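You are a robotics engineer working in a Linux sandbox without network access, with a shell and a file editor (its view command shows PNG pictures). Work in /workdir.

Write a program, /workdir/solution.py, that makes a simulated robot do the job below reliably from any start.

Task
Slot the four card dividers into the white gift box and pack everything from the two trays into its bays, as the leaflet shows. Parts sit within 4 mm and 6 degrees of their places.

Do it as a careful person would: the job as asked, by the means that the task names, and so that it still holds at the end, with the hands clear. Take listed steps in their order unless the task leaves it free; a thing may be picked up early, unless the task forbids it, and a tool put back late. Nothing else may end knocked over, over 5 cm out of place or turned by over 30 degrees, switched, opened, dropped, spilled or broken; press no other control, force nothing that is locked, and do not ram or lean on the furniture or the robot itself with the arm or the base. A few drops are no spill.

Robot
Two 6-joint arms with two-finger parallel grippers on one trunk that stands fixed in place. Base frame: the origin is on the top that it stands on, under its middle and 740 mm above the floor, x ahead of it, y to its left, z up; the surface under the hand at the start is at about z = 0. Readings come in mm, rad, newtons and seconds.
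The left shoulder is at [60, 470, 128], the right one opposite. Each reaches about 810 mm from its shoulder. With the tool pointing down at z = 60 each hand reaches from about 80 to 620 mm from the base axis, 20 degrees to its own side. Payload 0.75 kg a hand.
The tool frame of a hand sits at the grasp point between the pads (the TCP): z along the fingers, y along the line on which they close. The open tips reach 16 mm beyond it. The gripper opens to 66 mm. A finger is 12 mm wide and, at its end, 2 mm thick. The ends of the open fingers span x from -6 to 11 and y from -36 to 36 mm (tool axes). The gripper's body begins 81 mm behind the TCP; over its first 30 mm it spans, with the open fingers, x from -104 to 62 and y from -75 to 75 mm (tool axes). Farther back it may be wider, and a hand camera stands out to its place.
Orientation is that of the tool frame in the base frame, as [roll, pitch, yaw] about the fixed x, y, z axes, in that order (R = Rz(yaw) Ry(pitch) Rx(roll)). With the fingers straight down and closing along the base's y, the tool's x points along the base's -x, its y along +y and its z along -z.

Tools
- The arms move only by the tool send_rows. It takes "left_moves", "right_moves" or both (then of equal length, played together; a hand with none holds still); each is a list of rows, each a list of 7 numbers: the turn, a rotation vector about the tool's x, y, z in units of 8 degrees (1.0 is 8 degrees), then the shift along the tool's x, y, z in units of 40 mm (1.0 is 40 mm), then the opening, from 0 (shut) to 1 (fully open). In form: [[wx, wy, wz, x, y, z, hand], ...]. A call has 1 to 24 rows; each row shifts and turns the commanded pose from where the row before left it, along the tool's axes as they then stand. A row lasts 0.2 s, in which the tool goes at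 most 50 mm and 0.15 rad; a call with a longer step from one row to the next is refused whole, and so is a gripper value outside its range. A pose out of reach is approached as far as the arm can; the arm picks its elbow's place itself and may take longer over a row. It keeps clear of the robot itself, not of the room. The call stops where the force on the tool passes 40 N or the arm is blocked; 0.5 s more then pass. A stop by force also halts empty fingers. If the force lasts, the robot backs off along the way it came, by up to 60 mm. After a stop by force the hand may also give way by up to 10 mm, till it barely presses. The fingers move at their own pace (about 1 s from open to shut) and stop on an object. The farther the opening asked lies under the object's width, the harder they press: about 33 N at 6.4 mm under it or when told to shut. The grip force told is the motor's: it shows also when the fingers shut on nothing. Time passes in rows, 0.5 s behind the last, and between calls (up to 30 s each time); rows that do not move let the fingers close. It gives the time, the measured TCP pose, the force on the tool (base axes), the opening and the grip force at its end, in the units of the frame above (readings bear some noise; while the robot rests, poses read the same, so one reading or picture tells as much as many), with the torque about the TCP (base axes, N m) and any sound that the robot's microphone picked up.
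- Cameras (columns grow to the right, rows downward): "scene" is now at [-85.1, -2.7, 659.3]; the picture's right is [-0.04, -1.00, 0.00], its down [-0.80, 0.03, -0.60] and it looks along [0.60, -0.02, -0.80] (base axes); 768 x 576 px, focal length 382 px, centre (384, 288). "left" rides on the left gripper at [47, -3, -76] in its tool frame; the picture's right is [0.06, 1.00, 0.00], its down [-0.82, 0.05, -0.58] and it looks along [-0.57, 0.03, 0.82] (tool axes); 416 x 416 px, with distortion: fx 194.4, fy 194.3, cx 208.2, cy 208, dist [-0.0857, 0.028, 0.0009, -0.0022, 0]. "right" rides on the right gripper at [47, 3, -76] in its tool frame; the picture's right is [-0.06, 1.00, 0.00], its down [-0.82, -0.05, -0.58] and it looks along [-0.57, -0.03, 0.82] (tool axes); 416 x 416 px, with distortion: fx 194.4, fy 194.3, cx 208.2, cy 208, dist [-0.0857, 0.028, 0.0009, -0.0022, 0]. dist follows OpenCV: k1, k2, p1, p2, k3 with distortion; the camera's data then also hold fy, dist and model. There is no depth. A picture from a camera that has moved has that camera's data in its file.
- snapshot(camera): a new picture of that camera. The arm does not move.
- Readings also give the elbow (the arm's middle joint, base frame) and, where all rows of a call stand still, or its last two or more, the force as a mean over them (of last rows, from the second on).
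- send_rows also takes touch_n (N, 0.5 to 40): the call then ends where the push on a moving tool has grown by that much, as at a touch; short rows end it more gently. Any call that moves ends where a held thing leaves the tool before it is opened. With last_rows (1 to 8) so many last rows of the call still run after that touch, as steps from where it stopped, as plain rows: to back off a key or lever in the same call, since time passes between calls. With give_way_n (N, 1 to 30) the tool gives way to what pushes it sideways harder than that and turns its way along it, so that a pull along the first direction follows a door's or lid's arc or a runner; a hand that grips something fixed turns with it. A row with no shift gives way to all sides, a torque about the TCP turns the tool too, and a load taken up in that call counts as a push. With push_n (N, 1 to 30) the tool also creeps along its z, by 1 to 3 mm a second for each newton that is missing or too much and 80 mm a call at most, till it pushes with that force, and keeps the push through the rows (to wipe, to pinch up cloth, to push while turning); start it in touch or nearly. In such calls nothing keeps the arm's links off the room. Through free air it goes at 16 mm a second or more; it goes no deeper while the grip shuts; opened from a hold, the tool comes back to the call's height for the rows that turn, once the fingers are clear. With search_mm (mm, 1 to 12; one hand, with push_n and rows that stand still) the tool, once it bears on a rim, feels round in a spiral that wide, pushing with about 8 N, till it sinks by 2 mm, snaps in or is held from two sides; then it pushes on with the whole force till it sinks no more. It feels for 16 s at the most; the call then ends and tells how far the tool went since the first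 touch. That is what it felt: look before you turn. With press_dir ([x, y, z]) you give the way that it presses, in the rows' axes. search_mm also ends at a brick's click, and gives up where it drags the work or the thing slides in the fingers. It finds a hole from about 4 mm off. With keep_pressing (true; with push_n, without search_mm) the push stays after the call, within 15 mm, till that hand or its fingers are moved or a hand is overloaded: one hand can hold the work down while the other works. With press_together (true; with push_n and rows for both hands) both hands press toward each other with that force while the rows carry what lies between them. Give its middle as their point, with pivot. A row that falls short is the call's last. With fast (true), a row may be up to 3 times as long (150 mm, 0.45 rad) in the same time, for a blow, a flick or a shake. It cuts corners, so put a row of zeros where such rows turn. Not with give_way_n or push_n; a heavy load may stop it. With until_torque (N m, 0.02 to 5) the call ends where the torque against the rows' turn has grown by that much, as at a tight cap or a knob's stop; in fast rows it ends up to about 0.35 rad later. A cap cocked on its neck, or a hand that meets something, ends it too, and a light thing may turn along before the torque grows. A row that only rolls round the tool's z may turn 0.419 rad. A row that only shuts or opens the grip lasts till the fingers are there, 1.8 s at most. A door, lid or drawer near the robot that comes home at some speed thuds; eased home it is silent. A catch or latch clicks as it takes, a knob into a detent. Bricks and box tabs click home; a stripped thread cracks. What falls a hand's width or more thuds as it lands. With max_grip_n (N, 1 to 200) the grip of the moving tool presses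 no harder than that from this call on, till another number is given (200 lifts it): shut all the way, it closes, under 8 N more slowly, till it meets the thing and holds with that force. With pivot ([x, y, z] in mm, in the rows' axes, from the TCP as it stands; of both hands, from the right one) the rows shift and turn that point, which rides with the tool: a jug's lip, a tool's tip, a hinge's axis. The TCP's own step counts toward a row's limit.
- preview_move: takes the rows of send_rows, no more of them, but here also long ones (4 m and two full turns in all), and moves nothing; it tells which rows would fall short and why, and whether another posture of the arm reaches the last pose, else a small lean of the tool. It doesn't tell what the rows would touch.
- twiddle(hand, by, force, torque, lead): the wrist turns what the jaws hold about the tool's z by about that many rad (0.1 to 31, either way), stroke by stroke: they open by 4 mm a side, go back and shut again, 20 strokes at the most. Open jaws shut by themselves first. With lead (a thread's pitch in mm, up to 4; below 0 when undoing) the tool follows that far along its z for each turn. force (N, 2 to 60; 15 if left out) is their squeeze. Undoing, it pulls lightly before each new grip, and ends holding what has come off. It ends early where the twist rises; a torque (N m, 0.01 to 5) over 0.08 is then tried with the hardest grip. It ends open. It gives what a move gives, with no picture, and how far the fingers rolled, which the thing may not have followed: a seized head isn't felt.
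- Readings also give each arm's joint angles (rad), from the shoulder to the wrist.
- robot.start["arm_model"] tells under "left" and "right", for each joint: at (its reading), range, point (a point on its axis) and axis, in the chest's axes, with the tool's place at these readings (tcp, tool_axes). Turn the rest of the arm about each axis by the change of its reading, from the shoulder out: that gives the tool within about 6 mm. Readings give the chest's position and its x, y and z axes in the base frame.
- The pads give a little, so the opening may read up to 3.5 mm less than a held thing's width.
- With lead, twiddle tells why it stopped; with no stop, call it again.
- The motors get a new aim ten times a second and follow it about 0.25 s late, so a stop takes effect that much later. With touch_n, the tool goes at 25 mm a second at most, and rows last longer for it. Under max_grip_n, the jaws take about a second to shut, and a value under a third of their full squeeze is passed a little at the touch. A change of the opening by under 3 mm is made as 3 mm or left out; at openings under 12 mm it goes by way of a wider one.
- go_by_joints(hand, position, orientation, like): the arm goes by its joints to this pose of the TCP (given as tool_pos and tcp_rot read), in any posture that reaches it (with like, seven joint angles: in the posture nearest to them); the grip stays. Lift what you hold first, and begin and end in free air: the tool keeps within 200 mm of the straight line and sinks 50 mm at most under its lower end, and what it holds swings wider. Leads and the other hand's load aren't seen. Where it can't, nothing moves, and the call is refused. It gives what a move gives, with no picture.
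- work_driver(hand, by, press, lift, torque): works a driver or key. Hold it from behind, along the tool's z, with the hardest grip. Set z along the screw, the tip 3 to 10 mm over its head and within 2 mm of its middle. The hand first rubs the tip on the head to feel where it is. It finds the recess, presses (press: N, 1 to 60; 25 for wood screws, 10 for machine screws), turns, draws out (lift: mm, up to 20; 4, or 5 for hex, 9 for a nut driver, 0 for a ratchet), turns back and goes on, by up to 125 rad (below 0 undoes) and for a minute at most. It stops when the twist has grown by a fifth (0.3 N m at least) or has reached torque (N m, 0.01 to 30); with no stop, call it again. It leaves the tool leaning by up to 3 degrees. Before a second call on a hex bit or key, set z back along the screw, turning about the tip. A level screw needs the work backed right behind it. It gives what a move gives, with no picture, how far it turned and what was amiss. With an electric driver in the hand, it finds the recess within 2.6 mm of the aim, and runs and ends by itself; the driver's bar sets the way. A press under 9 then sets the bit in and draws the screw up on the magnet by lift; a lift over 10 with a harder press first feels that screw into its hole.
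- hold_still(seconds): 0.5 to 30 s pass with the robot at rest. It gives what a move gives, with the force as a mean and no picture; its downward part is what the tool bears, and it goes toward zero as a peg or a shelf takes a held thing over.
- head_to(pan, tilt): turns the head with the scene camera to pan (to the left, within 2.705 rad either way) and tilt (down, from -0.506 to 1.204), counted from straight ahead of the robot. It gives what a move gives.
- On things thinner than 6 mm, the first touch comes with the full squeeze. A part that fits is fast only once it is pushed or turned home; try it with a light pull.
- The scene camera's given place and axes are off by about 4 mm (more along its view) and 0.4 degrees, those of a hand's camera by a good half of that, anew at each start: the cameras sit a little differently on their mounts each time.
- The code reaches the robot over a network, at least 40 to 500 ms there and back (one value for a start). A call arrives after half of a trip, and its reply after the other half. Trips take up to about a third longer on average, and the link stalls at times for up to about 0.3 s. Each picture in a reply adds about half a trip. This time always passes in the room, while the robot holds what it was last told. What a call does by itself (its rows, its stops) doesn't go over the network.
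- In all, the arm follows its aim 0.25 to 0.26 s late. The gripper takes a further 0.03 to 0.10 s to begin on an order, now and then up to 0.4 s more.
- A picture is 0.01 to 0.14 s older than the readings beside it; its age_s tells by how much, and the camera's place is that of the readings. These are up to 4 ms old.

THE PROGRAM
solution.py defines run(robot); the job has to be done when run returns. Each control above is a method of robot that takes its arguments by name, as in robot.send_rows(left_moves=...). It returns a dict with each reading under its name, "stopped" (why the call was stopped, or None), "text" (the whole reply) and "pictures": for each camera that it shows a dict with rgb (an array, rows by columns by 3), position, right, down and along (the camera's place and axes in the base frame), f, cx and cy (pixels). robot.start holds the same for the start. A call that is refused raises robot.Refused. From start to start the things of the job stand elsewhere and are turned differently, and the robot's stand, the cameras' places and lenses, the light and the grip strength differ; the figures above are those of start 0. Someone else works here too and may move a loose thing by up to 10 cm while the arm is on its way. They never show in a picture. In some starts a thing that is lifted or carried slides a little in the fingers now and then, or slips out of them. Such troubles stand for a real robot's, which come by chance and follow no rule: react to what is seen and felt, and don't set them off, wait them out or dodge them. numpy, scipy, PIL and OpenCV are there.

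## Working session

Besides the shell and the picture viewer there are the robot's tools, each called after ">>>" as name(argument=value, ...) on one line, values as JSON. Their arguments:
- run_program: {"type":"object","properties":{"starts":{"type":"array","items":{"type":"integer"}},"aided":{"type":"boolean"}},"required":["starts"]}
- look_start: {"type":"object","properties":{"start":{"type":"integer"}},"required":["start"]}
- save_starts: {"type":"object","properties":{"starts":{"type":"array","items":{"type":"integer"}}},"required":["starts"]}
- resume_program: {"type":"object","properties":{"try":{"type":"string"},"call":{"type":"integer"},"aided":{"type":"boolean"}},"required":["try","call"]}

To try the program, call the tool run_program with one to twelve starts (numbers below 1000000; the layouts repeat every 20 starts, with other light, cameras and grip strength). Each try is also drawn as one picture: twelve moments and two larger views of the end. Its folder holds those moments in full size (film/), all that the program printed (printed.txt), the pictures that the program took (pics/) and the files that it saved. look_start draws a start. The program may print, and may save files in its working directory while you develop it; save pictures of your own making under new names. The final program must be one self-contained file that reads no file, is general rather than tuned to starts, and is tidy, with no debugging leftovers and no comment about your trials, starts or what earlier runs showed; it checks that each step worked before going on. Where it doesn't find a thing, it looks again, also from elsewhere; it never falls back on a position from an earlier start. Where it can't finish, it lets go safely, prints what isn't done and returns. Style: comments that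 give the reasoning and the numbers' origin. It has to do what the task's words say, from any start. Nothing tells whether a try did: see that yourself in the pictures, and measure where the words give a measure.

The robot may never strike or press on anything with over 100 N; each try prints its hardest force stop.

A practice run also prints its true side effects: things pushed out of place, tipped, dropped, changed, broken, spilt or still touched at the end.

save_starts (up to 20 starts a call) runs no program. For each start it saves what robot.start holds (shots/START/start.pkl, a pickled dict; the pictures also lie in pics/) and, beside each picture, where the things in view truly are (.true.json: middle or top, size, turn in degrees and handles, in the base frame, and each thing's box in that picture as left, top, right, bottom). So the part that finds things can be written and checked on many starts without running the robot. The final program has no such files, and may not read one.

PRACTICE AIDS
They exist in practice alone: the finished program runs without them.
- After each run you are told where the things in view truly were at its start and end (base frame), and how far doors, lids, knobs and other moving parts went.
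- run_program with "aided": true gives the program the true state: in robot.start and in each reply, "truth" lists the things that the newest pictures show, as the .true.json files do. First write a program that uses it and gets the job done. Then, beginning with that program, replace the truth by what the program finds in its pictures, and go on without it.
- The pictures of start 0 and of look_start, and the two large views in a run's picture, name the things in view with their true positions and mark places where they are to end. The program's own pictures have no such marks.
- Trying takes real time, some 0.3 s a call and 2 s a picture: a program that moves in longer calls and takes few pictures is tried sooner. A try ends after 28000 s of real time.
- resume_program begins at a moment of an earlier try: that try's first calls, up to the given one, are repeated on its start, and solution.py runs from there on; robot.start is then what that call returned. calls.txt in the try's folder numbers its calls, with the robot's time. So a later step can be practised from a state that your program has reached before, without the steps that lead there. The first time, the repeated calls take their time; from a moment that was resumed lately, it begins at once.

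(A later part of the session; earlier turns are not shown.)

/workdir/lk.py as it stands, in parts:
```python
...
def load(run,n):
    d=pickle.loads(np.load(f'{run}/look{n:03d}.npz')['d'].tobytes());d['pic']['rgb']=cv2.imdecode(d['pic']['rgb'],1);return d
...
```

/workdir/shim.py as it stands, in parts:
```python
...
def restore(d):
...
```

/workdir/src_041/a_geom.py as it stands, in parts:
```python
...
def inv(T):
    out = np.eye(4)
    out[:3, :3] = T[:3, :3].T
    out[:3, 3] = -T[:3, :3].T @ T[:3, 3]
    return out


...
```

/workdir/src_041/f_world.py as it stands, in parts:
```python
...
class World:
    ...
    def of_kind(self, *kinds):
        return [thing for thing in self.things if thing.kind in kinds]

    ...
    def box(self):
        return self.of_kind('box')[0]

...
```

```bash
cd /workdir && grep -E "FINAL" runs/041_start*/log.txt | grep -E "comb|dental|cotton|towel" | cut -c1-200 | head -60; grep -n -i "comb" runs/041_start67/log.txt | cut -c1-200 | head -40
```

```text
runs/041_start60/log.txt:[1571 2515s] FINAL dental kit [33.2 17.3  4.4 -0.3  0.6 -0.9] 0.00
runs/041_start60/log.txt:[1571 2515s] FINAL cotton buds [ 30.4 -39.8   4.    0.9   0.2   0.1] 0.00
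runs/041_start60/log.txt:[1571 2515s] FINAL comb [33.6 -7.9  4.7  0.1  0.6 -0.3] 0.00
runs/041_start60/log.txt:[1571 2515s] FINAL towel [ 34.1 -31.2  20.6  -0.    0.3  -0.4] 0.96
runs/041_start60/log.txt:[1571 2515s] FINAL towel [31.3 11.  20.3 -0.1  0.3 -0.3] 0.92
runs/041_start61/log.txt:[1500 2736s] FINAL cotton buds [ 32.7 -38.5   3.9  -0.3   0.1   1.2] 0.00
runs/041_start61/log.txt:[1500 2736s] FINAL dental kit [34.2 18.5  4.5 -0.3  0.2 -1. ] 0.00
runs/041_start61/log.txt:[1500 2736s] FINAL comb [34.  -9.6  4.4  0.2  0.6 -0.4] 0.00
runs/041_start61/log.txt:[1500 2736s] FINAL towel [34.2 11.2 20.5  0.4  0.3  0.2] 0.87
runs/041_start61/log.txt:[1500 2736s] FINAL towel [ 33.2 -32.4  20.6  -0.1   0.3  -0.1] 0.88
runs/041_start62/log.txt:[1464 3014s] FINAL dental kit [34.9 17.4  4.5 -0.7  0.3 -1.1] 0.00
runs/041_start62/log.txt:[1464 3014s] FINAL cotton buds [ 35.1 -41.4   3.8  -0.5   0.1   0.4] 0.00
runs/041_start62/log.txt:[1464 3014s] FINAL comb [ 33.9 -10.8   5.   -0.1   0.7  -0.8] 0.00
runs/041_start62/log.txt:[1464 3014s] FINAL towel [ 33.  -31.9  20.5  -0.1   0.3  -0.1] 0.86
runs/041_start62/log.txt:[1464 3014s] FINAL towel [32.8 11.4 20.4  0.4  0.3  0. ] 0.81
runs/041_start63/log.txt:[1406 2875s] FINAL dental kit [32.9 18.2  4.7 -0.6  0.3 -1. ] 0.00
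runs/041_start63/log.txt:[1406 2875s] FINAL cotton buds [ 32.9 -39.9   3.9  -0.6   0.3  -1.1] 0.00
runs/041_start63/log.txt:[1406 2875s] FINAL comb [ 32.7 -10.1   5.3  -0.2   0.7  -0.7] 0.00
runs/041_start63/log.txt:[1406 2875s] FINAL towel [ 32.8 -32.4  20.7   0.    0.3   0.1] 0.83
runs/041_start63/log.txt:[1406 2875s] FINAL towel [33.1 10.9 20.5  0.3  0.3  0. ] 0.84
runs/041_start64/log.txt:[1477 2437s] FINAL dental kit [33.8 18.   4.9 -0.6  0.5 -0.6] 0.00
runs/041_start64/log.txt:[1477 2437s] FINAL cotton buds [ 33.1 -38.5   4.   -0.6   0.3   0.4] 0.00
runs/041_start64/log.txt:[1477 2437s] FINAL comb [ 34.9 -10.    4.8  -0.    0.4  -0.4] 0.00
runs/041_start64/log.txt:[1477 2437s] FINAL towel [ 32.8 -32.7  20.5   0.4   0.2   0. ] 0.93
runs/041_start64/log.txt:[1477 2437s] FINAL towel [32.2 10.7 20.4  0.1  0.2  0. ] 0.85
runs/041_start65/log.txt:[1473 2462s] FINAL cotton buds [ 35.4 -40.6   3.6  -0.5   0.3  -0.1] 0.00
runs/041_start65/log.txt:[1473 2462s] FINAL dental kit [34.8 16.9  4.5 -0.3  0.2  0.2] 0.00
runs/041_start65/log.txt:[1473 2462s] FINAL comb [ 33.6 -12.1   4.4   0.1   0.1   0.9] 0.00
runs/041_start65/log.txt:[1473 2462s] FINAL towel [ 33.5 -32.8  20.5  -0.3   0.2   0. ] 0.87
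runs/041_start65/log.txt:[1473 2462s] FINAL towel [32.6 10.8 20.5  0.1  0.3  0. ] 0.89
runs/041_start66/log.txt:[1449 2541s] FINAL cotton buds [ 33.6 -39.6   4.2   0.5   0.2   0.7] 0.00
runs/041_start66/log.txt:[1449 2541s] FINAL dental kit [33.7 18.8  4.7 -0.5  0.1 -0.7] 0.00
runs/041_start66/log.txt:[1449 2541s] FINAL comb [ 34.5 -10.8   5.   -0.7   0.5  -0.6] 0.00
runs/041_start66/log.txt:[1449 2541s] FINAL towel [34.1 11.3 20.3  0.5  0.3 -0.1] 0.85
runs/041_start66/log.txt:[1449 2541s] FINAL towel [ 33.  -32.7  20.6   0.    0.2  -0.2] 0.83
runs/041_start67/log.txt:[1490 2825s] FINAL dental kit [33.6 18.1  4.6 -0.5  0.  -1.3] 0.00
runs/041_start67/log.txt:[1490 2825s] FINAL cotton buds [ 34.1 -39.7   4.    0.7   0.3   0.9] 0.00
runs/041_start67/log.txt:[1490 2825s] FINAL comb [36.7 -6.4  5.1 -0.2  0.9 -0.3] 0.00
runs/041_start67/log.txt:[1490 2825s] FINAL towel [34.3 11.1 20.2  0.1  0.4  0.5] 0.83
runs/041_start67/log.txt:[1490 2825s] FINAL towel [ 31.8 -32.   20.7  -0.    0.3   0.5] 0.87
runs/041_start68/log.txt:[1466 2332s] FINAL cotton buds [ 33.4 -39.8   4.1   0.4   0.1   1.1] 0.00
runs/041_start68/log.txt:[1466 2332s] FINAL dental kit [33.2 18.5  4.4 -0.5  0.1 -0.6] 0.00
runs/041_start68/log.txt:[1466 2332s] FINAL comb [33.2 -9.5  5.1 -0.2  0.8 -0.1] 0.00
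runs/041_start68/log.txt:[1466 2332s] FINAL towel [33.3 11.2 20.5  0.2  0.3  0.3] 0.86
runs/041_start68/log.txt:[1466 2332s] FINAL towel [ 32.7 -31.9  20.7   0.    0.2  -0.4] 0.92
runs/041_start69/log.txt:[1419 2801s] FINAL cotton buds [ 35.1 -41.9   4.    0.6  -0.1   0.1] 0.00
runs/041_start69/log.txt:[1419 2801s] FINAL comb [ 33.7 -10.1   4.8   0.3   0.4  -0.7] 0.01
runs/041_start69/log.txt:[1419 2801s] FINAL dental kit [33.3 18.1  4.6 -0.5  0.3 -1.3] 0.00
runs/041_start69/log.txt:[1419 2801s] FINAL towel [33.9 11.5 20.1 -0.2  0.6 -0. ] 0.87
runs/041_start69/log.txt:[1419 2801s] FINAL towel [ 32.5 -31.9  20.4   0.    0.5  -0. ] 0.88
631:[871 1671s] == take comb right [ 417.8 -401.3   12.8] grip [ 0.  0. 25.] [-1.3  0.1  0.4] w 27
633:[876 1686s]  follow comb 0.96/120 on 0.85 
635:[881 1694s]  follow comb 0.94/128 on 0.90 
637:[884 1698s]  follow comb 0.82/131 on 0.79 
642:[891 1716s]  follow comb 0.60/226 on 0.70 
646:[896 1723s]  follow comb 0.62/223 on 0.70 
650:[902 1732s]  follow comb 0.72/223 on 0.72 
654:[908 1741s]  follow comb 0.56/186 on 0.68 
659:[915 1751s]  follow comb 0.68/175 on 0.69 
660:[915 1751s] PLACED comb 0.68/175 [ 0.1  1.2  0.4 -0.3  0.3 -0.2]
780:[1089 2098s] look 317 left fit 0.70 innov 0.0 0.02 comb:0.20
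789:[1098 2111s] look 322 right fit 0.71 innov 0.2 0.01 comb:0.18
1080:[1490 2825s] FINAL comb [36.7 -6.4  5.1 -0.2  0.9 -0.3] 0.00
```

```bash
cd /workdir && cat src/k_job.py; ls runs/041_start67 | head -20; ls runs/041_start67/film
```

```text
# ----------------------------------------------------------------------------
# The job
# ----------------------------------------------------------------------------
BACK, FRONT = 33.25, -60.75           # the middles of the bays behind and before the long divider
BAYS = (104.9, 57.8, -11.25, -92.65)  # and from left to right
# The leaflet's steps in their order, with the places in the box. Within a step, what stands by a wall goes first.
PACKING = [
    ('short divider', 0, SLOTS_Y[2], 0), ('short divider', 0, SLOTS_Y[1], 0), ('short divider', 0, SLOTS_Y[0], 0),
    ('long divider', SLOT_X, 0, 0),
    ('tube', BACK, BAYS[0], 0), ('tube', BACK, BAYS[1], 0),
    ('charger', FRONT, BAYS[0], 0), ('charger', FRONT, BAYS[1], 0), ('insert', FRONT, BAYS[3], 0),
    ('dental kit', BACK, BAYS[2] + 29, 0), ('cotton buds', BACK, BAYS[2] - 29, 0), ('comb', BACK, BAYS[2], 0),
    ('cable', FRONT, BAYS[2] + 21.25, 0), ('tea', FRONT, BAYS[2] - 21.25, 0),
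    ('towel', BACK, BAYS[2] + 21, 16.5), ('towel', BACK, BAYS[2] - 21, 16.5),
    ('battery', BACK, BAYS[3] - 16, 0), ('battery', BACK, BAYS[3] + 16, 0),
    ('bottle', FRONT, BAYS[3] + HOLES[0], 0), ('bottle', FRONT, BAYS[3] + HOLES[1], 0),
]
# The pictures place a thing to within 1 mm, so these aims are tighter than the task's 4 mm.
# What rolls, or would have to be taken out again for a correction, need only be fair.
GOOD, FAIR = 2.0, 2.7


def lies_within(thing, place, distance):
    """Whether a thing rests within some mm of a place. The task allows 1.5 degrees for each mm."""
    T = inv(place.pose) @ thing.pose
    turn = tilt_of(T) if thing.shape.is_round else apart(pose(), T)[1]
    shift = np.linalg.norm(apply(T, thing.shape.middle) - thing.shape.middle)
    return max(shift, turn / 1.5) < distance and not thing.lost and not isinstance(thing.holder, Arm)


def beside(world, thing, place, packed):
    """The packed things that lie next to a place, in the same layer."""
    return [other for other in neighbours(world, thing, place.pose)
            if other in packed and packed[other].local[2, 3] == place.local[2, 3]]


def make_room(rig, thing, place, packed):
    """Where the things beside a place leave a gap of less than 2 mm, draw them outward, clear of the back ribs."""
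    for other in beside(rig.world, thing, place, packed) * 2:
        home = packed[other]
        if other.kind not in TALL and gap([(thing.shape, place.pose)], [other.body]) < 2:
            outward = np.copysign(1.5, (home.local - place.local)[1, 3])
            ease(rig, other, Place(home.holder, home.local @ pose(-0.8, outward)))


def advance(rig, thing, place, packed):
    """Do the next thing that brings a thing nearer to its place."""
    world = rig.world
    easy = thing.holder is world.box and thing.kind not in SNUG + TALL
    if easy and lies_within(thing, place, 9) and tilt_of(thing.pose) < 4 and ease(rig, thing, place):
        return
    if thing.holder not in rig.arms:
        make_room(rig, thing, place, packed)
    goal = centred(world, thing, place)
    if carry(rig, thing, goal):
        return
    if not lies_within(thing, place, 25):
        clear = clearing(world, thing)
        thing.lost = clear is not None and ease(rig, thing, clear)
    elif easy and ease(rig, thing, goal):
        return
    raise Trouble('no hand can take the %s to its place' % thing.kind)


def pack(rig, thing, place, packed, leeway):
    """Bring a thing to its place. After any trouble, take stock again and go on from how things then stand.

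    The leeway, in mm, widens with each correction.
    """
    trouble = None
    for _ in range(22):
        try:
            if trouble:
                withdraw(rig)
                review(rig)
                set_aside(rig, thing)
            trouble = None
            if lies_within(thing, place, leeway):
                return
            leeway += 0.5 * lies_within(thing, place, 9)
            advance(rig, thing, place, packed)
        except Trouble as news:
            trouble = news
    if not lies_within(thing, place, 9):
        raise trouble or Trouble('the %s does not stay in its place' % thing.kind)


def pack_step(rig, step, packed):
    """Pack the nearest thing that is left of a step's kind, and set right what that has nudged."""
    world, (kind, x, y, z) = rig.world, step
    place = Place(world.box, pose(x, y, FLOOR + z))
    left = [thing for thing in world.of_kind(kind) if thing not in packed]
    if not left:
        raise Trouble('no %s was found' % kind)
    thing = min(left, key=lambda thing: apart(thing.pose, world.box.pose)[0])
    pack(rig, thing, place, packed, FAIR if kind in (*SNUG, *TALL, 'tube') else GOOD)
    packed[thing] = place
    for other in beside(world, thing, place, packed):
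        pack(rig, other, packed[other], packed, FAIR)


def look_over(rig, packed):
    """Look into the packed box from both hands, and set right what has shifted and can still be got at."""
    world = rig.world
    for thing in packed:
        world.loosen(thing.at, resting(thing.shape, thing.pose, 0.7, 0.4))
    for arm in rig.arms:
        rig.park(rig.other(arm))
        for x, y in ((BACK, 50), (FRONT, 20)):
            rig.travel(arm, viewpoint(arm, apply(world.box.pose, (x, arm.sign * y, 30)), 0, 0, 230))
            rig.follow([arm], world.box)
    for thing, place in packed.items():
        covered = len(neighbours(world, thing, place.pose)) > len(beside(world, thing, place, packed))
        if thing.kind == 'towel' or not (covered or thing.kind in SNUG):
            pack(rig, thing, place, packed, FAIR + 0.5)


def finish(rig):
    """Put down what is still held, and take the hands away."""
    withdraw(rig)
    for arm in rig.arms:
        thing = rig.held(arm)
        if thing is not None:
            T = last_resort(rig.world, thing).pose @ inv(thing.local)
            rig.travel(arm, raised(T, 20))
            rig.creep(arm, T)
            rig.fingers(arm, OPEN)
            rig.world.hand_over(thing, None)
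        rig.park(arm)


def run(robot):
    rig, packed = Rig(robot), {}
    try:
        take_stock(rig)
        for step in PACKING:
            pack_step(rig, step, packed)
        look_over(rig, packed)
    except Trouble as trouble:
        left = ', '.join(step[0] for step in PACKING[len(packed):])
        print('Stopped: %s. Not packed: %s.' % (trouble, left or 'nothing'))
    try:
        finish(rig)
    except Trouble as trouble:
        print('The hands could not be taken away: %s.' % trouble)
    for thing, place in packed.items():
        if not lies_within(thing, place, 4):
            print('The %s does not seem to sit exactly in its place.' % thing.kind)
calls.txt
cp00.pkl
cp01.pkl
cp02.pkl
cp03.pkl
cp04.pkl
cp05.pkl
cp06.pkl
cp07.pkl
cp08.pkl
cp09.pkl
cp10.pkl
cp11.pkl
cp12.pkl
cp13.pkl
cp14.pkl
cp15.pkl
cp16.pkl
cp17.pkl
cp18.pkl
00_0s.png
01_99s.png
02_197s.png
03_457s.png
04_744s.png
05_1059s.png
06_1378s.png
07_1823s.png
08_2052s.png
09_2351s.png
10_2527s.png
11_2825s.png
```

```bash
cd /workdir && sed -n 655,800p runs/041_start67/log.txt | cut -c1-150 | grep -v "follow" | head -90
```

```text
[908 1741s] inspect z 15.2 off [ 0.6  0.5  0.1 -0.1  0.1  0.2] miss 0.7 slid 0.1 inhand [-1.4 -1.4  0. ]
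[910 1744s]  opened 
[915 1751s] look 271 left fit 0.68 innov 0.1 0.02 
[915 1751s] look 272 right fit 0.73 innov 0.2 0.08 
[915 1751s] PLACED comb 0.68/175 [ 0.1  1.2  0.4 -0.3  0.3 -0.2]
[915 1751s] CHECKPOINT 12
[915 1751s] route 1.2 s [135.   0.   0.   0.   0.  90.]
[915 1751s] == take cable left [315.7 173.6  13.1] grip [ 0.  0. 22.] [  1.   -0.1 -89. ] w 38
[920 1768s] look 273 left fit 0.62 innov 0.9 0.12 
[924 1774s] look 274 left fit 0.61 innov 0.2 0.07 
[928 1780s] look 275 left fit 0.50 innov 0.2 0.05 
[929 1786s] gripped 37.4 9.3 [-0.2 -0.9  1.4 -0.1  2.2  0.3]
[931 1790s] release [0. 0. 0. 0. 0. 0.] bottom 0.7 at [135.   0.   0.]
[933 1794s] look 276 left fit 0.41 innov 0.0 0.02 
[933 1794s] inspect z 28.8 off [-0.  -0.1  0.1  0.2  0.4  0.2] miss 0.3 slid 0.6 inhand [ 0.3 -1.7 -2.8]
[936 1799s] look 277 left fit 0.42 innov 0.1 0.04 
[936 1799s] inspect z 11.4 off [ 1.7  0.2  0.   0.  -0.5 -0.4] miss 1.9 slid 0.3 inhand [ 0.5 -1.8 -3. ]
[941 1806s] look 278 left fit 0.41 innov 0.0 0.01 
[941 1806s] inspect z 2.5 off [-1.  -0.3  0.1 -0.1  0.3  0.3] miss 1.1 slid 0.2 inhand [ 0.7 -1.9 -3.1]
[943 1809s]  opened TRUE [-190.7   55.1    9. ] yaw 82 tilt 0 est [-190.7   56.4   10.1]
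[947 1816s] look 279 left fit 0.69 innov 0.4 0.16 
[947 1816s] PLACED cable 0.46/198 [-0.7 -0.7  0.1 -0.   0.   0.7]
[947 1816s] route 0.4 s [-60.8  11.5   4.    0.    0.    0. ]
[947 1816s] == take cable right [135.6  -0.7   9.1] grip [ 0.  0. 22.] [-0.   0.  90.7] w 38
[951 1828s] look 280 right fit 0.59 innov 0.5 0.12 
[956 1836s] look 281 right fit 0.50 innov 0.4 0.03 tray:0.19
[960 1842s] look 282 right fit 0.51 innov 0.3 0.03 
[961 1846s] gripped 37.4 9.1 [-0.4  0.5  2.   0.6  0.7  0.2]
[963 1850s] release [-0.  -1.2  6.7 20.  -0.   0. ] bottom 5.3 at [-60.8  11.5   4. ]
[967 1860s] look 283 left fit 0.67 innov 0.7 0.17 
[967 1860s] look 284 right fit 0.66 innov 0.5 0.22 
[967 1860s] inspect z 98.4 off [-2.3 -1.5  0.5 -0.2  1.2 -0.1] miss 2.4 slid 1.8 inhand [ 0.4 -3.1  0.5]
[973 1871s] look 285 left fit 0.67 innov 0.1 0.01 
[973 1871s] look 286 right fit 0.67 innov 0.4 0.05 
[973 1871s] inspect z 71.8 off [-0.1  0.6 -0.2 -0.  -0.   0.1] miss 0.7 slid 0.3 inhand [ 0.3 -2.8  0.6]
[979 1882s] look 287 left fit 0.71 innov 0.1 0.00 
[979 1882s] look 288 right fit 0.64 innov 0.2 0.16 
[979 1882s] inspect z 42.2 off [ 0.2  0.3 -0.2 -0.3 -0.   0.1] miss 0.4 slid 0.4 inhand [ 0.1 -2.5  0.7]
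[986 1896s] look 289 left fit 0.72 innov 0.0 0.01 
[986 1896s] look 290 right fit 0.61 innov 0.2 0.05 
[986 1896s] inspect z 6.1 off [-0.8  0.4 -0.1  0.1  0.2  0. ] miss 0.8 slid 0.1 inhand [ 0.1 -2.4  0.8]
[988 1900s]  opened TRUE [-61.3   9.5  12.9] yaw 1 tilt 0 est [-62.5   7.4  18.5]
[993 1906s] look 291 left fit 0.70 innov 0.1 0.01 
[993 1906s] look 292 right fit 0.77 innov 0.7 0.15 
[993 1906s] PLACED cable 0.57/214 [-0.1 -1.8 -0.3  0.2 -0.   0.9]
[993 1906s] CHECKPOINT 13
[993 1906s] route 0.1 s [-60.8 -32.5   4.    0.    0.    0. ]
[993 1906s] == take tea right [ 317.5 -415.1   19. ] grip [ 0.  0. 37.] [-0.3  0.6 90.5] w 38
[998 1924s] look 293 right fit 0.64 innov 1.5 0.19 
[1002 1930s] look 294 right fit 0.63 innov 0.3 0.09 box:0.09
[1005 1935s] look 295 right fit 0.63 innov 0.2 0.06 box:0.01
[1006 1939s] gripped 37.1 7.5 [-1.5  0.3  0.5 -0.1  0.  -0. ]
[1008 1943s] release [ 0.   0.2  2.6 -8.   0.   0. ] bottom 4.2 at [-60.8 -32.5   4. ]
[1012 1953s] look 296 left fit 0.70 innov 0.6 0.17 
[1012 1953s] look 297 right fit 0.68 innov 0.2 0.10 
[1012 1953s] inspect z 95.2 off [-2.1  2.   0.4 -0.3  0.   0.3] miss 2.3 slid 0.4 inhand [ 1.2 -0.6 -0.3]
[1017 1960s] look 298 left fit 0.71 innov 0.1 0.02 
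[1017 1960s] look 299 right fit 0.67 innov 0.1 0.04 
[1017 1960s] inspect z 71.0 off [ 0.9 -0.9  0.1 -0.3  0.2  0.2] miss 1.0 slid 0.3 inhand [ 1.3 -0.3 -0.4]
[1023 1970s] look 300 left fit 0.71 innov 0.0 0.01 
[1023 1970s] look 301 right fit 0.60 innov 0.1 0.09 
[1023 1970s] inspect z 43.8 off [-0.5  0.1  0.  -0.  -0.3  0.1] miss 0.7 slid 0.5 inhand [ 1.2 -0.  -0.7]
[1031 1983s] look 302 left fit 0.69 innov 0.1 0.04 
[1031 1983s] look 303 right fit 0.51 innov 0.3 0.06 
[1031 1983s] inspect z 5.2 off [ 1.  -0.7  0.   0.   0.3 -0.2] miss 1.2 slid 0.3 inhand [ 0.9 -0.1 -0.5]
[1033 1986s]  opened TRUE [-61.1 -30.9  18.5] yaw 0 tilt 0 est [-60.2 -30.5  22.1]
[1038 1992s] look 304 left fit 0.72 innov 0.1 0.03 
[1038 1992s] look 305 right fit 0.70 innov 0.2 0.06 
[1038 1992s] PLACED tea 0.66/113 [ 0.5  2.  -0.1 -0.1  0.   0.3]
[1038 1992s] == ease tea [ 0.5  2.  -0.1 -0.1  0.   0.3]
[1043 2007s] look 306 left fit 0.71 innov 0.5 0.14 
[1043 2007s] look 307 right fit 0.67 innov 0.3 0.11 
[1052 2029s]   force [ 0.  0. -3.] tip [278.  -69.6  33.4]
[1053 2030s]   force [ 0.  0. -3.] tip [278.1 -70.7  33.9]
[1054 2032s]   force [-0.1 -0.2 -3. ] tip [277.3 -73.1  33.9]
[1055 2034s]   force [ 0.  0. -3.] tip [277.2 -73.4  33.9]
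[1055 2034s]  drag [-0.2 -2.   0. ] -0.2 went [-0.8 -3.4  0. ]
[1060 2040s] look 308 left fit 0.71 innov 0.0 0.03 
[1060 2040s] look 309 right fit 0.69 innov 0.3 0.16 
[1060 2040s] EASED tea 0.59/119 [-0.3 -1.6 -0.2 -0.1  0.   0. ]
[1060 2040s] CHECKPOINT 14
[1060 2040s] route 0.2 s [33.2  9.8 20.5  0.   0.   0. ]
[1060 2040s] == take towel right [ 276.1 -242.5   13.4] grip [ 0.  0. 24.] [0.8 0.3 0.5] w 41
[1065 2055s] look 310 right fit 0.79 innov 0.5 0.15 
[1069 2061s] look 311 right fit 0.81 innov 0.2 0.03 box:0.11
[1072 2066s] look 312 right fit 0.79 innov 0.3 0.07 box:0.00
[1073 2069s] gripped 40.8 4.5 [ 0.6 -0.7  0.5  0.7  0.   0.1]
[1075 2074s] release [ 0.  -0.8  5.7 16.  -0.   0. ] bottom 21.2 at [33.2  9.8 20.5]
[1079 2082s] look 313 left fit 0.68 innov 0.3 0.09 
[1079 2082s] look 314 right fit 0.76 innov 0.4 0.12 tea:0.19
```

```bash
cd /workdir && cat lk.py; cat src/f_world.py
```

```text
"""lk.py run looks... : overlay montage"""
from dev import *
import dev
def load(run,n):
    d=pickle.loads(np.load(f'{run}/look{n:03d}.npz')['d'].tobytes());d['pic']['rgb']=cv2.imdecode(d['pic']['rgb'],1);return d
_s=open('/workdir/shim.py').read();exec(_s[_s.index('def state'):_s.index('_look=')]);CALLS=[0]
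if __name__=='__main__':
    run=glob.glob('runs/'+sys.argv[1]+'*'+sys.argv[2])[0];ims=[];sc=float(sys.argv[3])
    for n in sys.argv[4:]:
        raw=n.endswith('r');n=int(n.rstrip('r'));d=load(run,n);v=View(d['pic'])
        im=overlay(v,None if raw else d['uv'],d['fit'],2,rot=d['arm'] is not None,crop=None if d['arm'] else (130,130,650,450)).copy()
        im=cv2.resize(im,None,fx=sc/2,fy=sc/2,interpolation=cv2.INTER_AREA);cv2.putText(im,str(n),(5,20),0,0.7,(255,255,0),2);ims.append(im)
    save(ims,max(1,min(len(ims),int(1400//max(i.shape[1] for i in ims)))))


# ----------------------------------------------------------------------------
# What is believed about the arms, the cameras and the things: one Kalman filter
# ----------------------------------------------------------------------------
class Place:
    """A pose, `local`, on a holder: an arm, a thing, or None for the room."""

    def __init__(self, holder, local):
        self.holder, self.local = holder, local

    @property
    def pose(self):
        return self.local if self.holder is None else self.holder.pose @ self.local

    @property
    def spot(self):
        return tuple(self.local[:2, 3].round())


class Thing(Place):
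    def __init__(self, kind, at):
        super().__init__(None, np.eye(4))
        self.kind, self.shape, self.at = kind, SHAPES[kind], at
        self.match, self.points = 1.0, 0  # how the last picture agreed, and on how many points
        self.lost, self.grip = False, None
        self.before = None  # the scene camera's view before it was last taken, and its pose there
        self.tried = collections.Counter()  # grips and stopovers, so that one that keeps failing is given up

    @property
    def body(self):
        return self.shape, self.pose

    @property
    def middle(self):
        return apply(self.pose, self.shape.middle)

    def rides_on(self, other):
        return self is other or (isinstance(self.holder, Thing) and self.holder.rides_on(other))


def resting(shape, T, shift, turn, rise=0.1, tilt=0.1):
    """The doubt about a shape that can shift and turn on a level surface, but hardly rise or tilt."""
    return seen_from(T, pose(*apply(T, shape.middle)), spread((shift, shift, rise), (tilt, tilt, turn)))


def in_fingers(thing, slide, swivel):
    """The doubt about a held thing, which slides and swivels in the plane of the pads, and may sit a little askew."""
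    return seen_from(thing.local, np.eye(4), spread((slide, slide / 20, slide), (swivel / 20, swivel, swivel / 4)))


def pierces_wall(corners):
    """Whether some of a thing's corners, in the box's axes, lie well inside its walls and some outside."""
    outside = (np.abs(corners[corners[:, 2] < RIM - 3, :2]) - (BOX_X, BOX_Y)).max(1)
    return (outside < -5).any() and (outside > 1).any()


SLACK = spread(0.6, 0.2)             # what joint offsets leave unexplained of a hand's pose
MOUNT = spread((2.5, 2.5, 4), 0.25)  # how far a hand's camera sits from its given place
HEAD = 48                            # the scene camera's place in the state, after the arms'


class World:
    def __init__(self, start):
        self.arms = [Arm('left', start, 0), Arm('right', start, 24)]
        self.head = View(start['pictures']['scene']).T
        self.things, self.tints = [], {}
        # The wrist joints carry most of the 2 to 6 degrees by which a hand is misread.
        arm = block_diag(np.diag((np.array([1.2, 1.2, 1.2, 4, 2.5, 3.5]) * DEG) ** 2),
                         spread(4, 0.8), MOUNT, SLACK)
        self.doubt = block_diag(arm, arm, spread((4, 4, 7), 0.45))
        for arm in self.arms:
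            # All the same, the fingertips lie within some millimetres of their reading.
            self.learn(self.sway(arm)[:3], np.zeros(3), 7.0 ** 2 * np.eye(3))

    def add(self, kind, T):
        thing = Thing(kind, len(self.doubt))
        self.doubt = block_diag(self.doubt, np.zeros((6, 6)))
        self.stand(thing, T, resting(thing.shape, T, 5, 3, 0.2, 0.15))
        self.things.append(thing)

    def of_kind(self, *kinds):
        return [thing for thing in self.things if thing.kind in kinds]

    @property
    def box(self):
        return self.of_kind('box')[0]

    def known(self, *without):
        """The things whose places are known, but for some and for what rides on those."""
        without = [*without, *(thing for thing in self.things if thing.lost)]
        return [thing for thing in self.things if not any(thing.rides_on(other) for other in without)]

    def bodies(self, *without):
        return [thing.body for thing in self.known(*without)]

    def loaded(self, thing):
        """The shape of a thing together with what rides on it."""
        parts = [other for other in self.things if other is thing or (other.rides_on(thing) and not other.lost)]
        return joined([(part.shape, inv(thing.pose) @ part.pose) for part in parts]) if parts[1:] else thing.shape

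    def support(self, thing, least=25):
        """How the last picture agreed with a thing and its load; 1 if it showed too few points of them."""
        parts = [other for other in self.known() if other.rides_on(thing)]
        points = sum(part.points for part in parts)
        return sum(part.match * part.points for part in parts) / points if points > least else 1.0

    def ground(self, point):
        """The tray or the box that lies under a point, if any."""
        for thing in self.known():
            if thing.kind in FURNITURE and (np.abs(apply(inv(thing.pose), point)) < thing.shape.high)[:2].all():
                return thing
        return None

    def level(self, shape, T):
        """The height of the surface under a shape: a tray's floor, the box's, or the table."""
        return 0.0 if self.ground(apply(T, shape.middle)) is None else FLOOR

    def is_free(self, shape, T, *without):
        """Two things can't stand in one place, but rough poses may overlap a little. Bottles stand in the insert."""
        x, y, _ = apply(T, shape.middle)
        if x > LEAFLET + 10 and abs(y) < 220:  # the leaflet's drawings look much like the things
            return False
        for thing in self.known(*without) if shape.radius < LARGE else ():
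            if thing.kind == 'box' and pierces_wall(apply(inv(thing.pose) @ T, shape.corners)):
                return False
            if thing.kind in FURNITURE or (thing.kind == 'insert' and shape.is_round):
                continue
            offset = np.abs(apply(inv(thing.pose) @ T, shape.middle) - thing.shape.middle)
            if (offset < (thing.shape.high - thing.shape.low) / 2 + 3).all() or gap([(shape, T)], [thing.body], 0) < -4:
                return False
        return True

    def block(self, at):
        return np.eye(6, len(self.doubt), at)

    def sway(self, part):
        """The step of an arm's tool or of a thing, in its own axes, for a step of the state."""
        if part is None:
            return np.zeros((6, len(self.doubt)))
        if isinstance(part, Thing):
            return self.block(part.at) + adjoint(inv(part.local)) @ self.sway(part.holder)
        return (part.jacobian(part.q + part.error[:6])[1] @ self.block(part.at)
                + adjoint(inv(part.pose) @ part.foot) @ self.block(part.at + 6) + self.block(part.at + 18))

    def camera(self, arm):
        """The pose and the sway of an arm's camera, or of the scene camera for None."""
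        if arm is None:
            return self.head, self.block(HEAD)
        return arm.camera(), adjoint(inv(arm.mount)) @ self.sway(arm) + self.block(arm.at + 12)

    def shift(self, step):
        for arm in self.arms:
            arm.error += step[arm.at:arm.at + 24]
            arm.pose = arm.true(arm.q)
        self.head = self.head @ twist(step[HEAD:HEAD + 6])
        for thing in self.things:
            thing.local = thing.local @ twist(step[thing.at:thing.at + 6])

    def learn(self, design, news, noise):
        gain = np.linalg.solve(design @ self.doubt @ design.T + noise, design @ self.doubt).T
        self.shift(gain @ news)
        self.doubt -= gain @ design @ self.doubt
        self.doubt = (self.doubt + self.doubt.T) / 2

    def loosen(self, at, doubt, keep=1.0):
        """Add doubt to six numbers of the state, and keep only a share of what was known of them."""
        self.doubt[at:at + 6] *= keep
        self.doubt[:, at:at + 6] *= keep
        self.doubt[at:at + 6, at:at + 6] += doubt

    def moved(self, arm, before):
        """An arm's slack belongs to a posture; it fades over about 150 mm or 40 degrees."""
        distance, angle = apart(before, arm.pose)
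        keep = np.exp(-distance / 150 - angle / 40)
        self.loosen(arm.at + 18, (1 - keep ** 2) * SLACK, keep)
        arm.error[18:] *= keep
        arm.pose = arm.true(arm.q)

    def hand_over(self, thing, holder):
        """From now on the thing rides with another holder."""
        change, sway, T = np.eye(len(self.doubt)), self.sway(thing), thing.pose
        thing.holder, thing.local = holder, T if holder is None else inv(holder.pose) @ T
        change[thing.at:thing.at + 6] = sway - adjoint(inv(thing.local)) @ self.sway(holder)
        self.doubt = change @ self.doubt @ change.T

    def put(self, thing, holder, local, doubt):
        """Believe a thing to be somewhere new, whatever was believed before."""
        thing.holder, thing.local, thing.lost = holder, local, False
        self.loosen(thing.at, doubt, 0.0)

    def stand(self, thing, T, doubt):
        """Believe a thing to rest at a pose, and to ride with what lies under it."""
        holder = None if thing.kind in FURNITURE else self.ground(apply(T, thing.shape.middle))
        self.put(thing, holder, T if holder is None else inv(holder.pose) @ T, doubt)

    def view(self, picture, arm):
        view = View(picture)
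        view.T, view.tint, view.blinds = self.camera(arm)[0], self.tints.get(arm, np.zeros(3)), self.blinds()
        return view

    def blinds(self):
        """The parts of the robot that may hide something."""
        return [body for arm in self.arms for body in arm.bodies(FINGER_BLINDS)]

    def rough_step(self, view, arm, things):
        """Where a camera's pose is much in doubt, the step of the state that brings it near."""
        bodies = [thing.body for thing in things] + self.blinds()
        sway = self.camera(arm)[1]
        doubt = sway @ self.doubt @ sway.T + spread(3, 0.2)
        step = hunt([view], [Outline(view, bodies, range(len(things)), 9.0)], bodies, view.T, doubt)
        return self.doubt @ sway.T @ np.linalg.solve(doubt, -step)

    def fit(self, view, arm, things, rough):
        """Fit the state to the edges of some things, and note how each of them agrees.

        Gives the step that was made and the doubt that is left.
        """
        information, total = np.linalg.inv(self.doubt), np.zeros(len(self.doubt))
        if rough:
            total = self.rough_step(view, arm, things)
            self.shift(total)
        view.fit = 0.0
        for thing in things:
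            thing.match, thing.points = 0.0, 0
        for limit in (9, 6, 4, 3) if rough else (12, 6, 3):
            view.T, camera_sway = self.camera(arm)
            bodies = [thing.body for thing in things] + self.blinds()
            outline = Outline(view, bodies, range(len(things)))
            if len(outline.uv) < 10:
                return total, self.doubt
            of_body, of_camera = outline.motion(view, bodies)
            design = of_camera @ camera_sway
            for number, thing in enumerate(things):
                design[outline.body == number] += of_body[outline.body == number] @ self.sway(thing)
            reach = np.clip(1.5 + 2.5 * np.sqrt((design @ self.doubt * design).sum(1)), 2, limit)
            # From close by, the errors of the shapes count for more than those of the picture.
            finest = np.maximum(0.7, 1.2 * np.linalg.norm(of_body[:, :3], axis=1))
            widths = [np.maximum(finest, reach * share) for share in (0.5, 0.4, 0.3, 0.22)]
            step, normal, fit = settle(design, *outline.find_edges(view, reach), information, -total, widths)
            self.shift(step)
            total = total + step
        view.T, view.fit, view.blinds = self.camera(arm)[0], fit.mean(), self.blinds()
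        outline.motion(view, [thing.body for thing in things])
        light = outline.colours.min(2) > np.log(60)
        if light.any() and view.fit > 0.45:
            view.tint = view.tint + 0.7 * np.median((outline.seen(view) - outline.colours)[light], axis=0)
        for number in np.unique(outline.body):
            things[number].match = agreement(view, outline, fit, number)
            things[number].points = (outline.body == number).sum()
        doubt = np.linalg.inv(normal)
        return total, (doubt + doubt.T) / 2

    def look(self, picture, arm, rough=False):
        """Learn from one picture. A thing that plainly isn't there is left out, lest it mislead."""
        things = self.known()
        for thing in things:
            # No shape is exact, so many pictures must not add up to certainty.
            self.loosen(thing.at, spread((0.1, 0.1, 0.02), (0.02, 0.02, 0.05)))
        self.loosen(HEAD if arm is None else arm.at + 18, spread(0.1, 0.03))
        view = self.view(picture, arm)
        step, doubt = self.fit(view, arm, things, rough)
        there = self.known(*(thing for thing in things if self.support(thing) < (0.3 if thing.kind in FURNITURE else 0.2)))
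        if 0 < len(there) < len(things) and not rough:
            self.shift(-step)
            view = self.view(picture, arm)
            doubt = self.fit(view, arm, there, rough)[1]
        self.doubt, self.tints[arm] = doubt, view.tint
        return view

    def look_together(self, pictures, arms):
        """Learn from the pictures of several hands, and note how each thing agrees with all of them."""
        views, sums = [], np.zeros((len(self.things), 2))
        for picture, arm in zip(pictures, arms):
            views.append(self.look(picture, arm))
            sums += [(thing.match * thing.points, thing.points) for thing in self.things]
        for thing, (total, points) in zip(self.things, sums):
            thing.match, thing.points = total / max(points, 1), points
        return views

    def chase(self, views, thing, doubt, perches=()):
        """Seek a thing within a wide doubt of its pose, or caught up near some perches. Believe only a far better match."""
        shape, others = self.loaded(thing), self.bodies(thing)
        _, before, shown = snap(views, shape, thing.pose, others, spread(0.3, 0.2), [2.5])
        if before > (0.7 if perches else 0.6):
            return False
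        # A slight tilt is more often a misfit than a thing that has caught on something.
        fits = [fit for fit in (home_in(views, shape, T, others, resting(shape, T, 5, 5, 4, 7)) for T in perches)
                if (apply(fit[0], shape.corners) - apply(thing.pose, shape.corners))[:, 2].max() > 5]
        fits += [home_in(views, shape, thing.pose, others, doubt)] + snaps(views, shape, thing.pose, others, doubt, 30)
        # What is held stands out from the rest, so less proves enough; but not the white tube over the white box.
        margin = 0.11 if thing.holder in self.arms and thing.kind != 'tube' else 0.18
        for T, match, points in sorted(fits, key=lambda fit: -fit[1]):
            sunk = thing.kind not in FURNITURE and lowest(shape, T) < self.level(shape, T) - 2.5
            better = match > max(0.4, before + margin) and points > np.clip(0.6 * shown, 25, 200)
            if better and not sunk and self.is_free(thing.shape, T, thing):
                thing.local = thing.local @ inv(thing.pose) @ T
                self.loosen(thing.at, doubt / 16)
                return True
        return False

    def align_fingers(self, pictures, arm):
        """The open fingers' tips show how the camera sits on the hand. Tells whether they were made out.

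        In the mean of several pictures the fingers stay sharp while the background fades.
        """
        view = View(dict(pictures[0], rgb=np.mean([picture['rgb'] for picture in pictures], axis=0)))
        fingers, step = hand_bodies(pose(z=1000), OPEN, FINGERS)[:2], np.zeros(6)
        for reach in (None, 6, 3, 2):
            view.T = pose(z=1000) @ arm.mount @ twist(step)
            outline = Outline(view, fingers, [0, 1], 1.5)
            outline.keep((outline.local[:, 2] > -20) & (outline.owners < 0).any(0))
            if reach is None:
                step -= hunt([view], [outline], fingers, view.T, MOUNT)
                continue
            more, normal, fit = settle(outline.motion(view, fingers)[1], *outline.find_edges(view, reach),
                                       np.linalg.inv(MOUNT), -step, np.maximum(0.7, reach * np.array([0.5, 0.35, 0.25])))
            step += more
        if fit.mean() > 0.85:
            self.learn(self.block(arm.at + 12), step - arm.error[12:18], np.linalg.inv(normal) + spread(0.3, 0.1))
        return fit.mean() > 0.85
```

```bash
cd /workdir && cat > t105.py <<'E'
"""t105.py run start kind : estimate of a thing in the box frame over the looks"""
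from lk import *
run=glob.glob('runs/%s_start%s'%(sys.argv[1],sys.argv[2]))[0]
last=None
for f in sorted(glob.glob(run+'/look*.npz'),key=lambda s:int(s.split('look')[1][:-4])):
    n=int(f.split('look')[1][:-4])
    if n<int(sys.argv[4]): continue
    d=pickle.loads(np.load(f)['d'].tobytes());w=restore(d['after'])
    t=w.of_kind(sys.argv[3])[0];p=(inv(w.box.pose)@t.pose)[:3,3]
    if last is None or np.linalg.norm(p-last)>0.25: print(n,d['arm'],p.round(1),'match %.2f/%d'%(t.match,t.points));last=p
E
export OMP_NUM_THREADS=1 OPENBLAS_NUM_THREADS=1; timeout 300 python3 t105.py 041 67 comb 268; timeout 300 python3 t105.py 041 60 comb 275 | tail -20;  timeout 300 python3 t105.py 041 60 "cotton buds" 275 | tail -20
```

```text
268 right [ 33.3 -11.6  43.6] match 0.84/131
269 left [ 33.7 -10.7  15.1] match 0.63/57
270 right [ 33.8 -10.8  14.9] match 0.53/129
271 left [ 33.1 -11.8   4. ] match 0.42/66
272 right [ 33.3 -10.    4.4] match 0.83/109
273 left [ 33.3 -10.2   4.6] match 0.82/32
283 left [ 33.6 -10.5   4.8] match 0.69/74
286 right [ 33.5 -10.3   4.9] match 0.77/39
301 right [ 33.3 -10.2   5.1] match 0.64/40
313 left [ 33.6 -10.2   5.2] match 0.69/63
316 right [ 33.9 -10.    5.2] match 0.48/39
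324 right [34.3 -9.3  5.2] match 0.57/53
328 right [34.5 -8.9  5.2] match 0.38/51
330 right [34.6 -8.5  5.1] match 0.57/52
332 right [34.6 -8.1  5.1] match 0.53/53
334 right [34.6 -7.8  5.1] match 0.65/54
341 right [34.9 -7.8  5.1] match 0.65/20
348 left [35.1 -7.8  5.1] match 0.00/0
360 left [35.3 -7.2  5.1] match 0.19/3
362 left [35.1 -6.9  5.1] match 0.35/5
366 left [34.8 -6.8  5.1] match 0.21/2
374 left [34.6 -6.6  5.1] match 0.00/0
389 right [34.9 -6.5  5.1] match 0.93/1
393 left [35.6 -6.5  5.1] match 0.59/11
395 left [35.9 -6.6  5.1] match 0.62/7
399 left [36.1 -6.6  5.1] match 0.60/4
410 left [36.5 -6.5  5.1] match 0.36/4
416 left [36.8 -6.4  5.1] match 0.29/4
275 left [ 33.  -11.    4.5] match 0.00/0
281 left [ 33.  -11.4   4.6] match 0.64/23
287 left [ 32.7 -11.4   4.6] match 0.75/80
294 right [ 32.6 -11.1   4.7] match 0.91/49
304 left [ 32.4 -11.3   4.7] match 0.63/26
318 right [ 32.7 -11.4   4.8] match 0.73/54
328 right [ 33.1 -10.8   4.8] match 0.21/66
330 right [ 33.2 -10.2   4.8] match 0.27/67
332 right [33.1 -9.7  4.8] match 0.24/65
334 right [33.  -9.4  4.8] match 0.40/67
336 right [32.8 -9.2  4.7] match 0.47/64
344 left [32.6 -9.1  4.7] match 0.13/7
350 left [31.3 -9.   4.7] match 0.54/7
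353 right [31.5 -8.9  4.7] match 0.57/3
355 right [32.4 -8.4  4.7] match 0.08/8
366 left [32.8 -8.4  4.7] match 0.62/11
369 right [33.  -8.4  4.7] match 0.51/8
375 right [33.2 -8.1  4.7] match 0.66/9
389 right [33.5 -8.   4.7] match 0.82/8
411 left [33.6 -7.8  4.7] match 0.01/4
275 left [ 33.9 -41.2   4. ] match 0.00/0
285 left [ 33.8 -41.5   4. ] match 0.84/68
343 right [ 33.9 -41.2   3.9] match 0.55/26
351 right [ 34.1 -41.    3.9] match 0.19/6
355 right [ 33.6 -40.7   4. ] match 0.29/16
367 right [ 33.2 -40.7   4. ] match 0.29/9
387 right [ 32.7 -40.6   4. ] match 0.14/10
391 right [ 32.3 -40.6   4. ] match 0.05/14
395 right [ 31.9 -40.5   4. ] match 0.14/14
399 left [ 31.6 -40.2   4. ] match 0.09/15
401 left [ 31.2 -40.1   4. ] match 0.09/15
403 left [ 30.8 -39.9   4. ] match 0.19/16
407 left [ 30.6 -39.7   4. ] match 0.12/17
413 left [ 30.2 -39.6   4. ] match 0.15/17
421 right [ 30.  -39.8   4. ] match 1.00/7
436 right [ 29.8 -39.6   4. ] match 0.47/5
440 right [ 30.1 -39.7   4. ] match 0.00/0
441 left [ 30.4 -39.8   4. ] match 0.06/9
```

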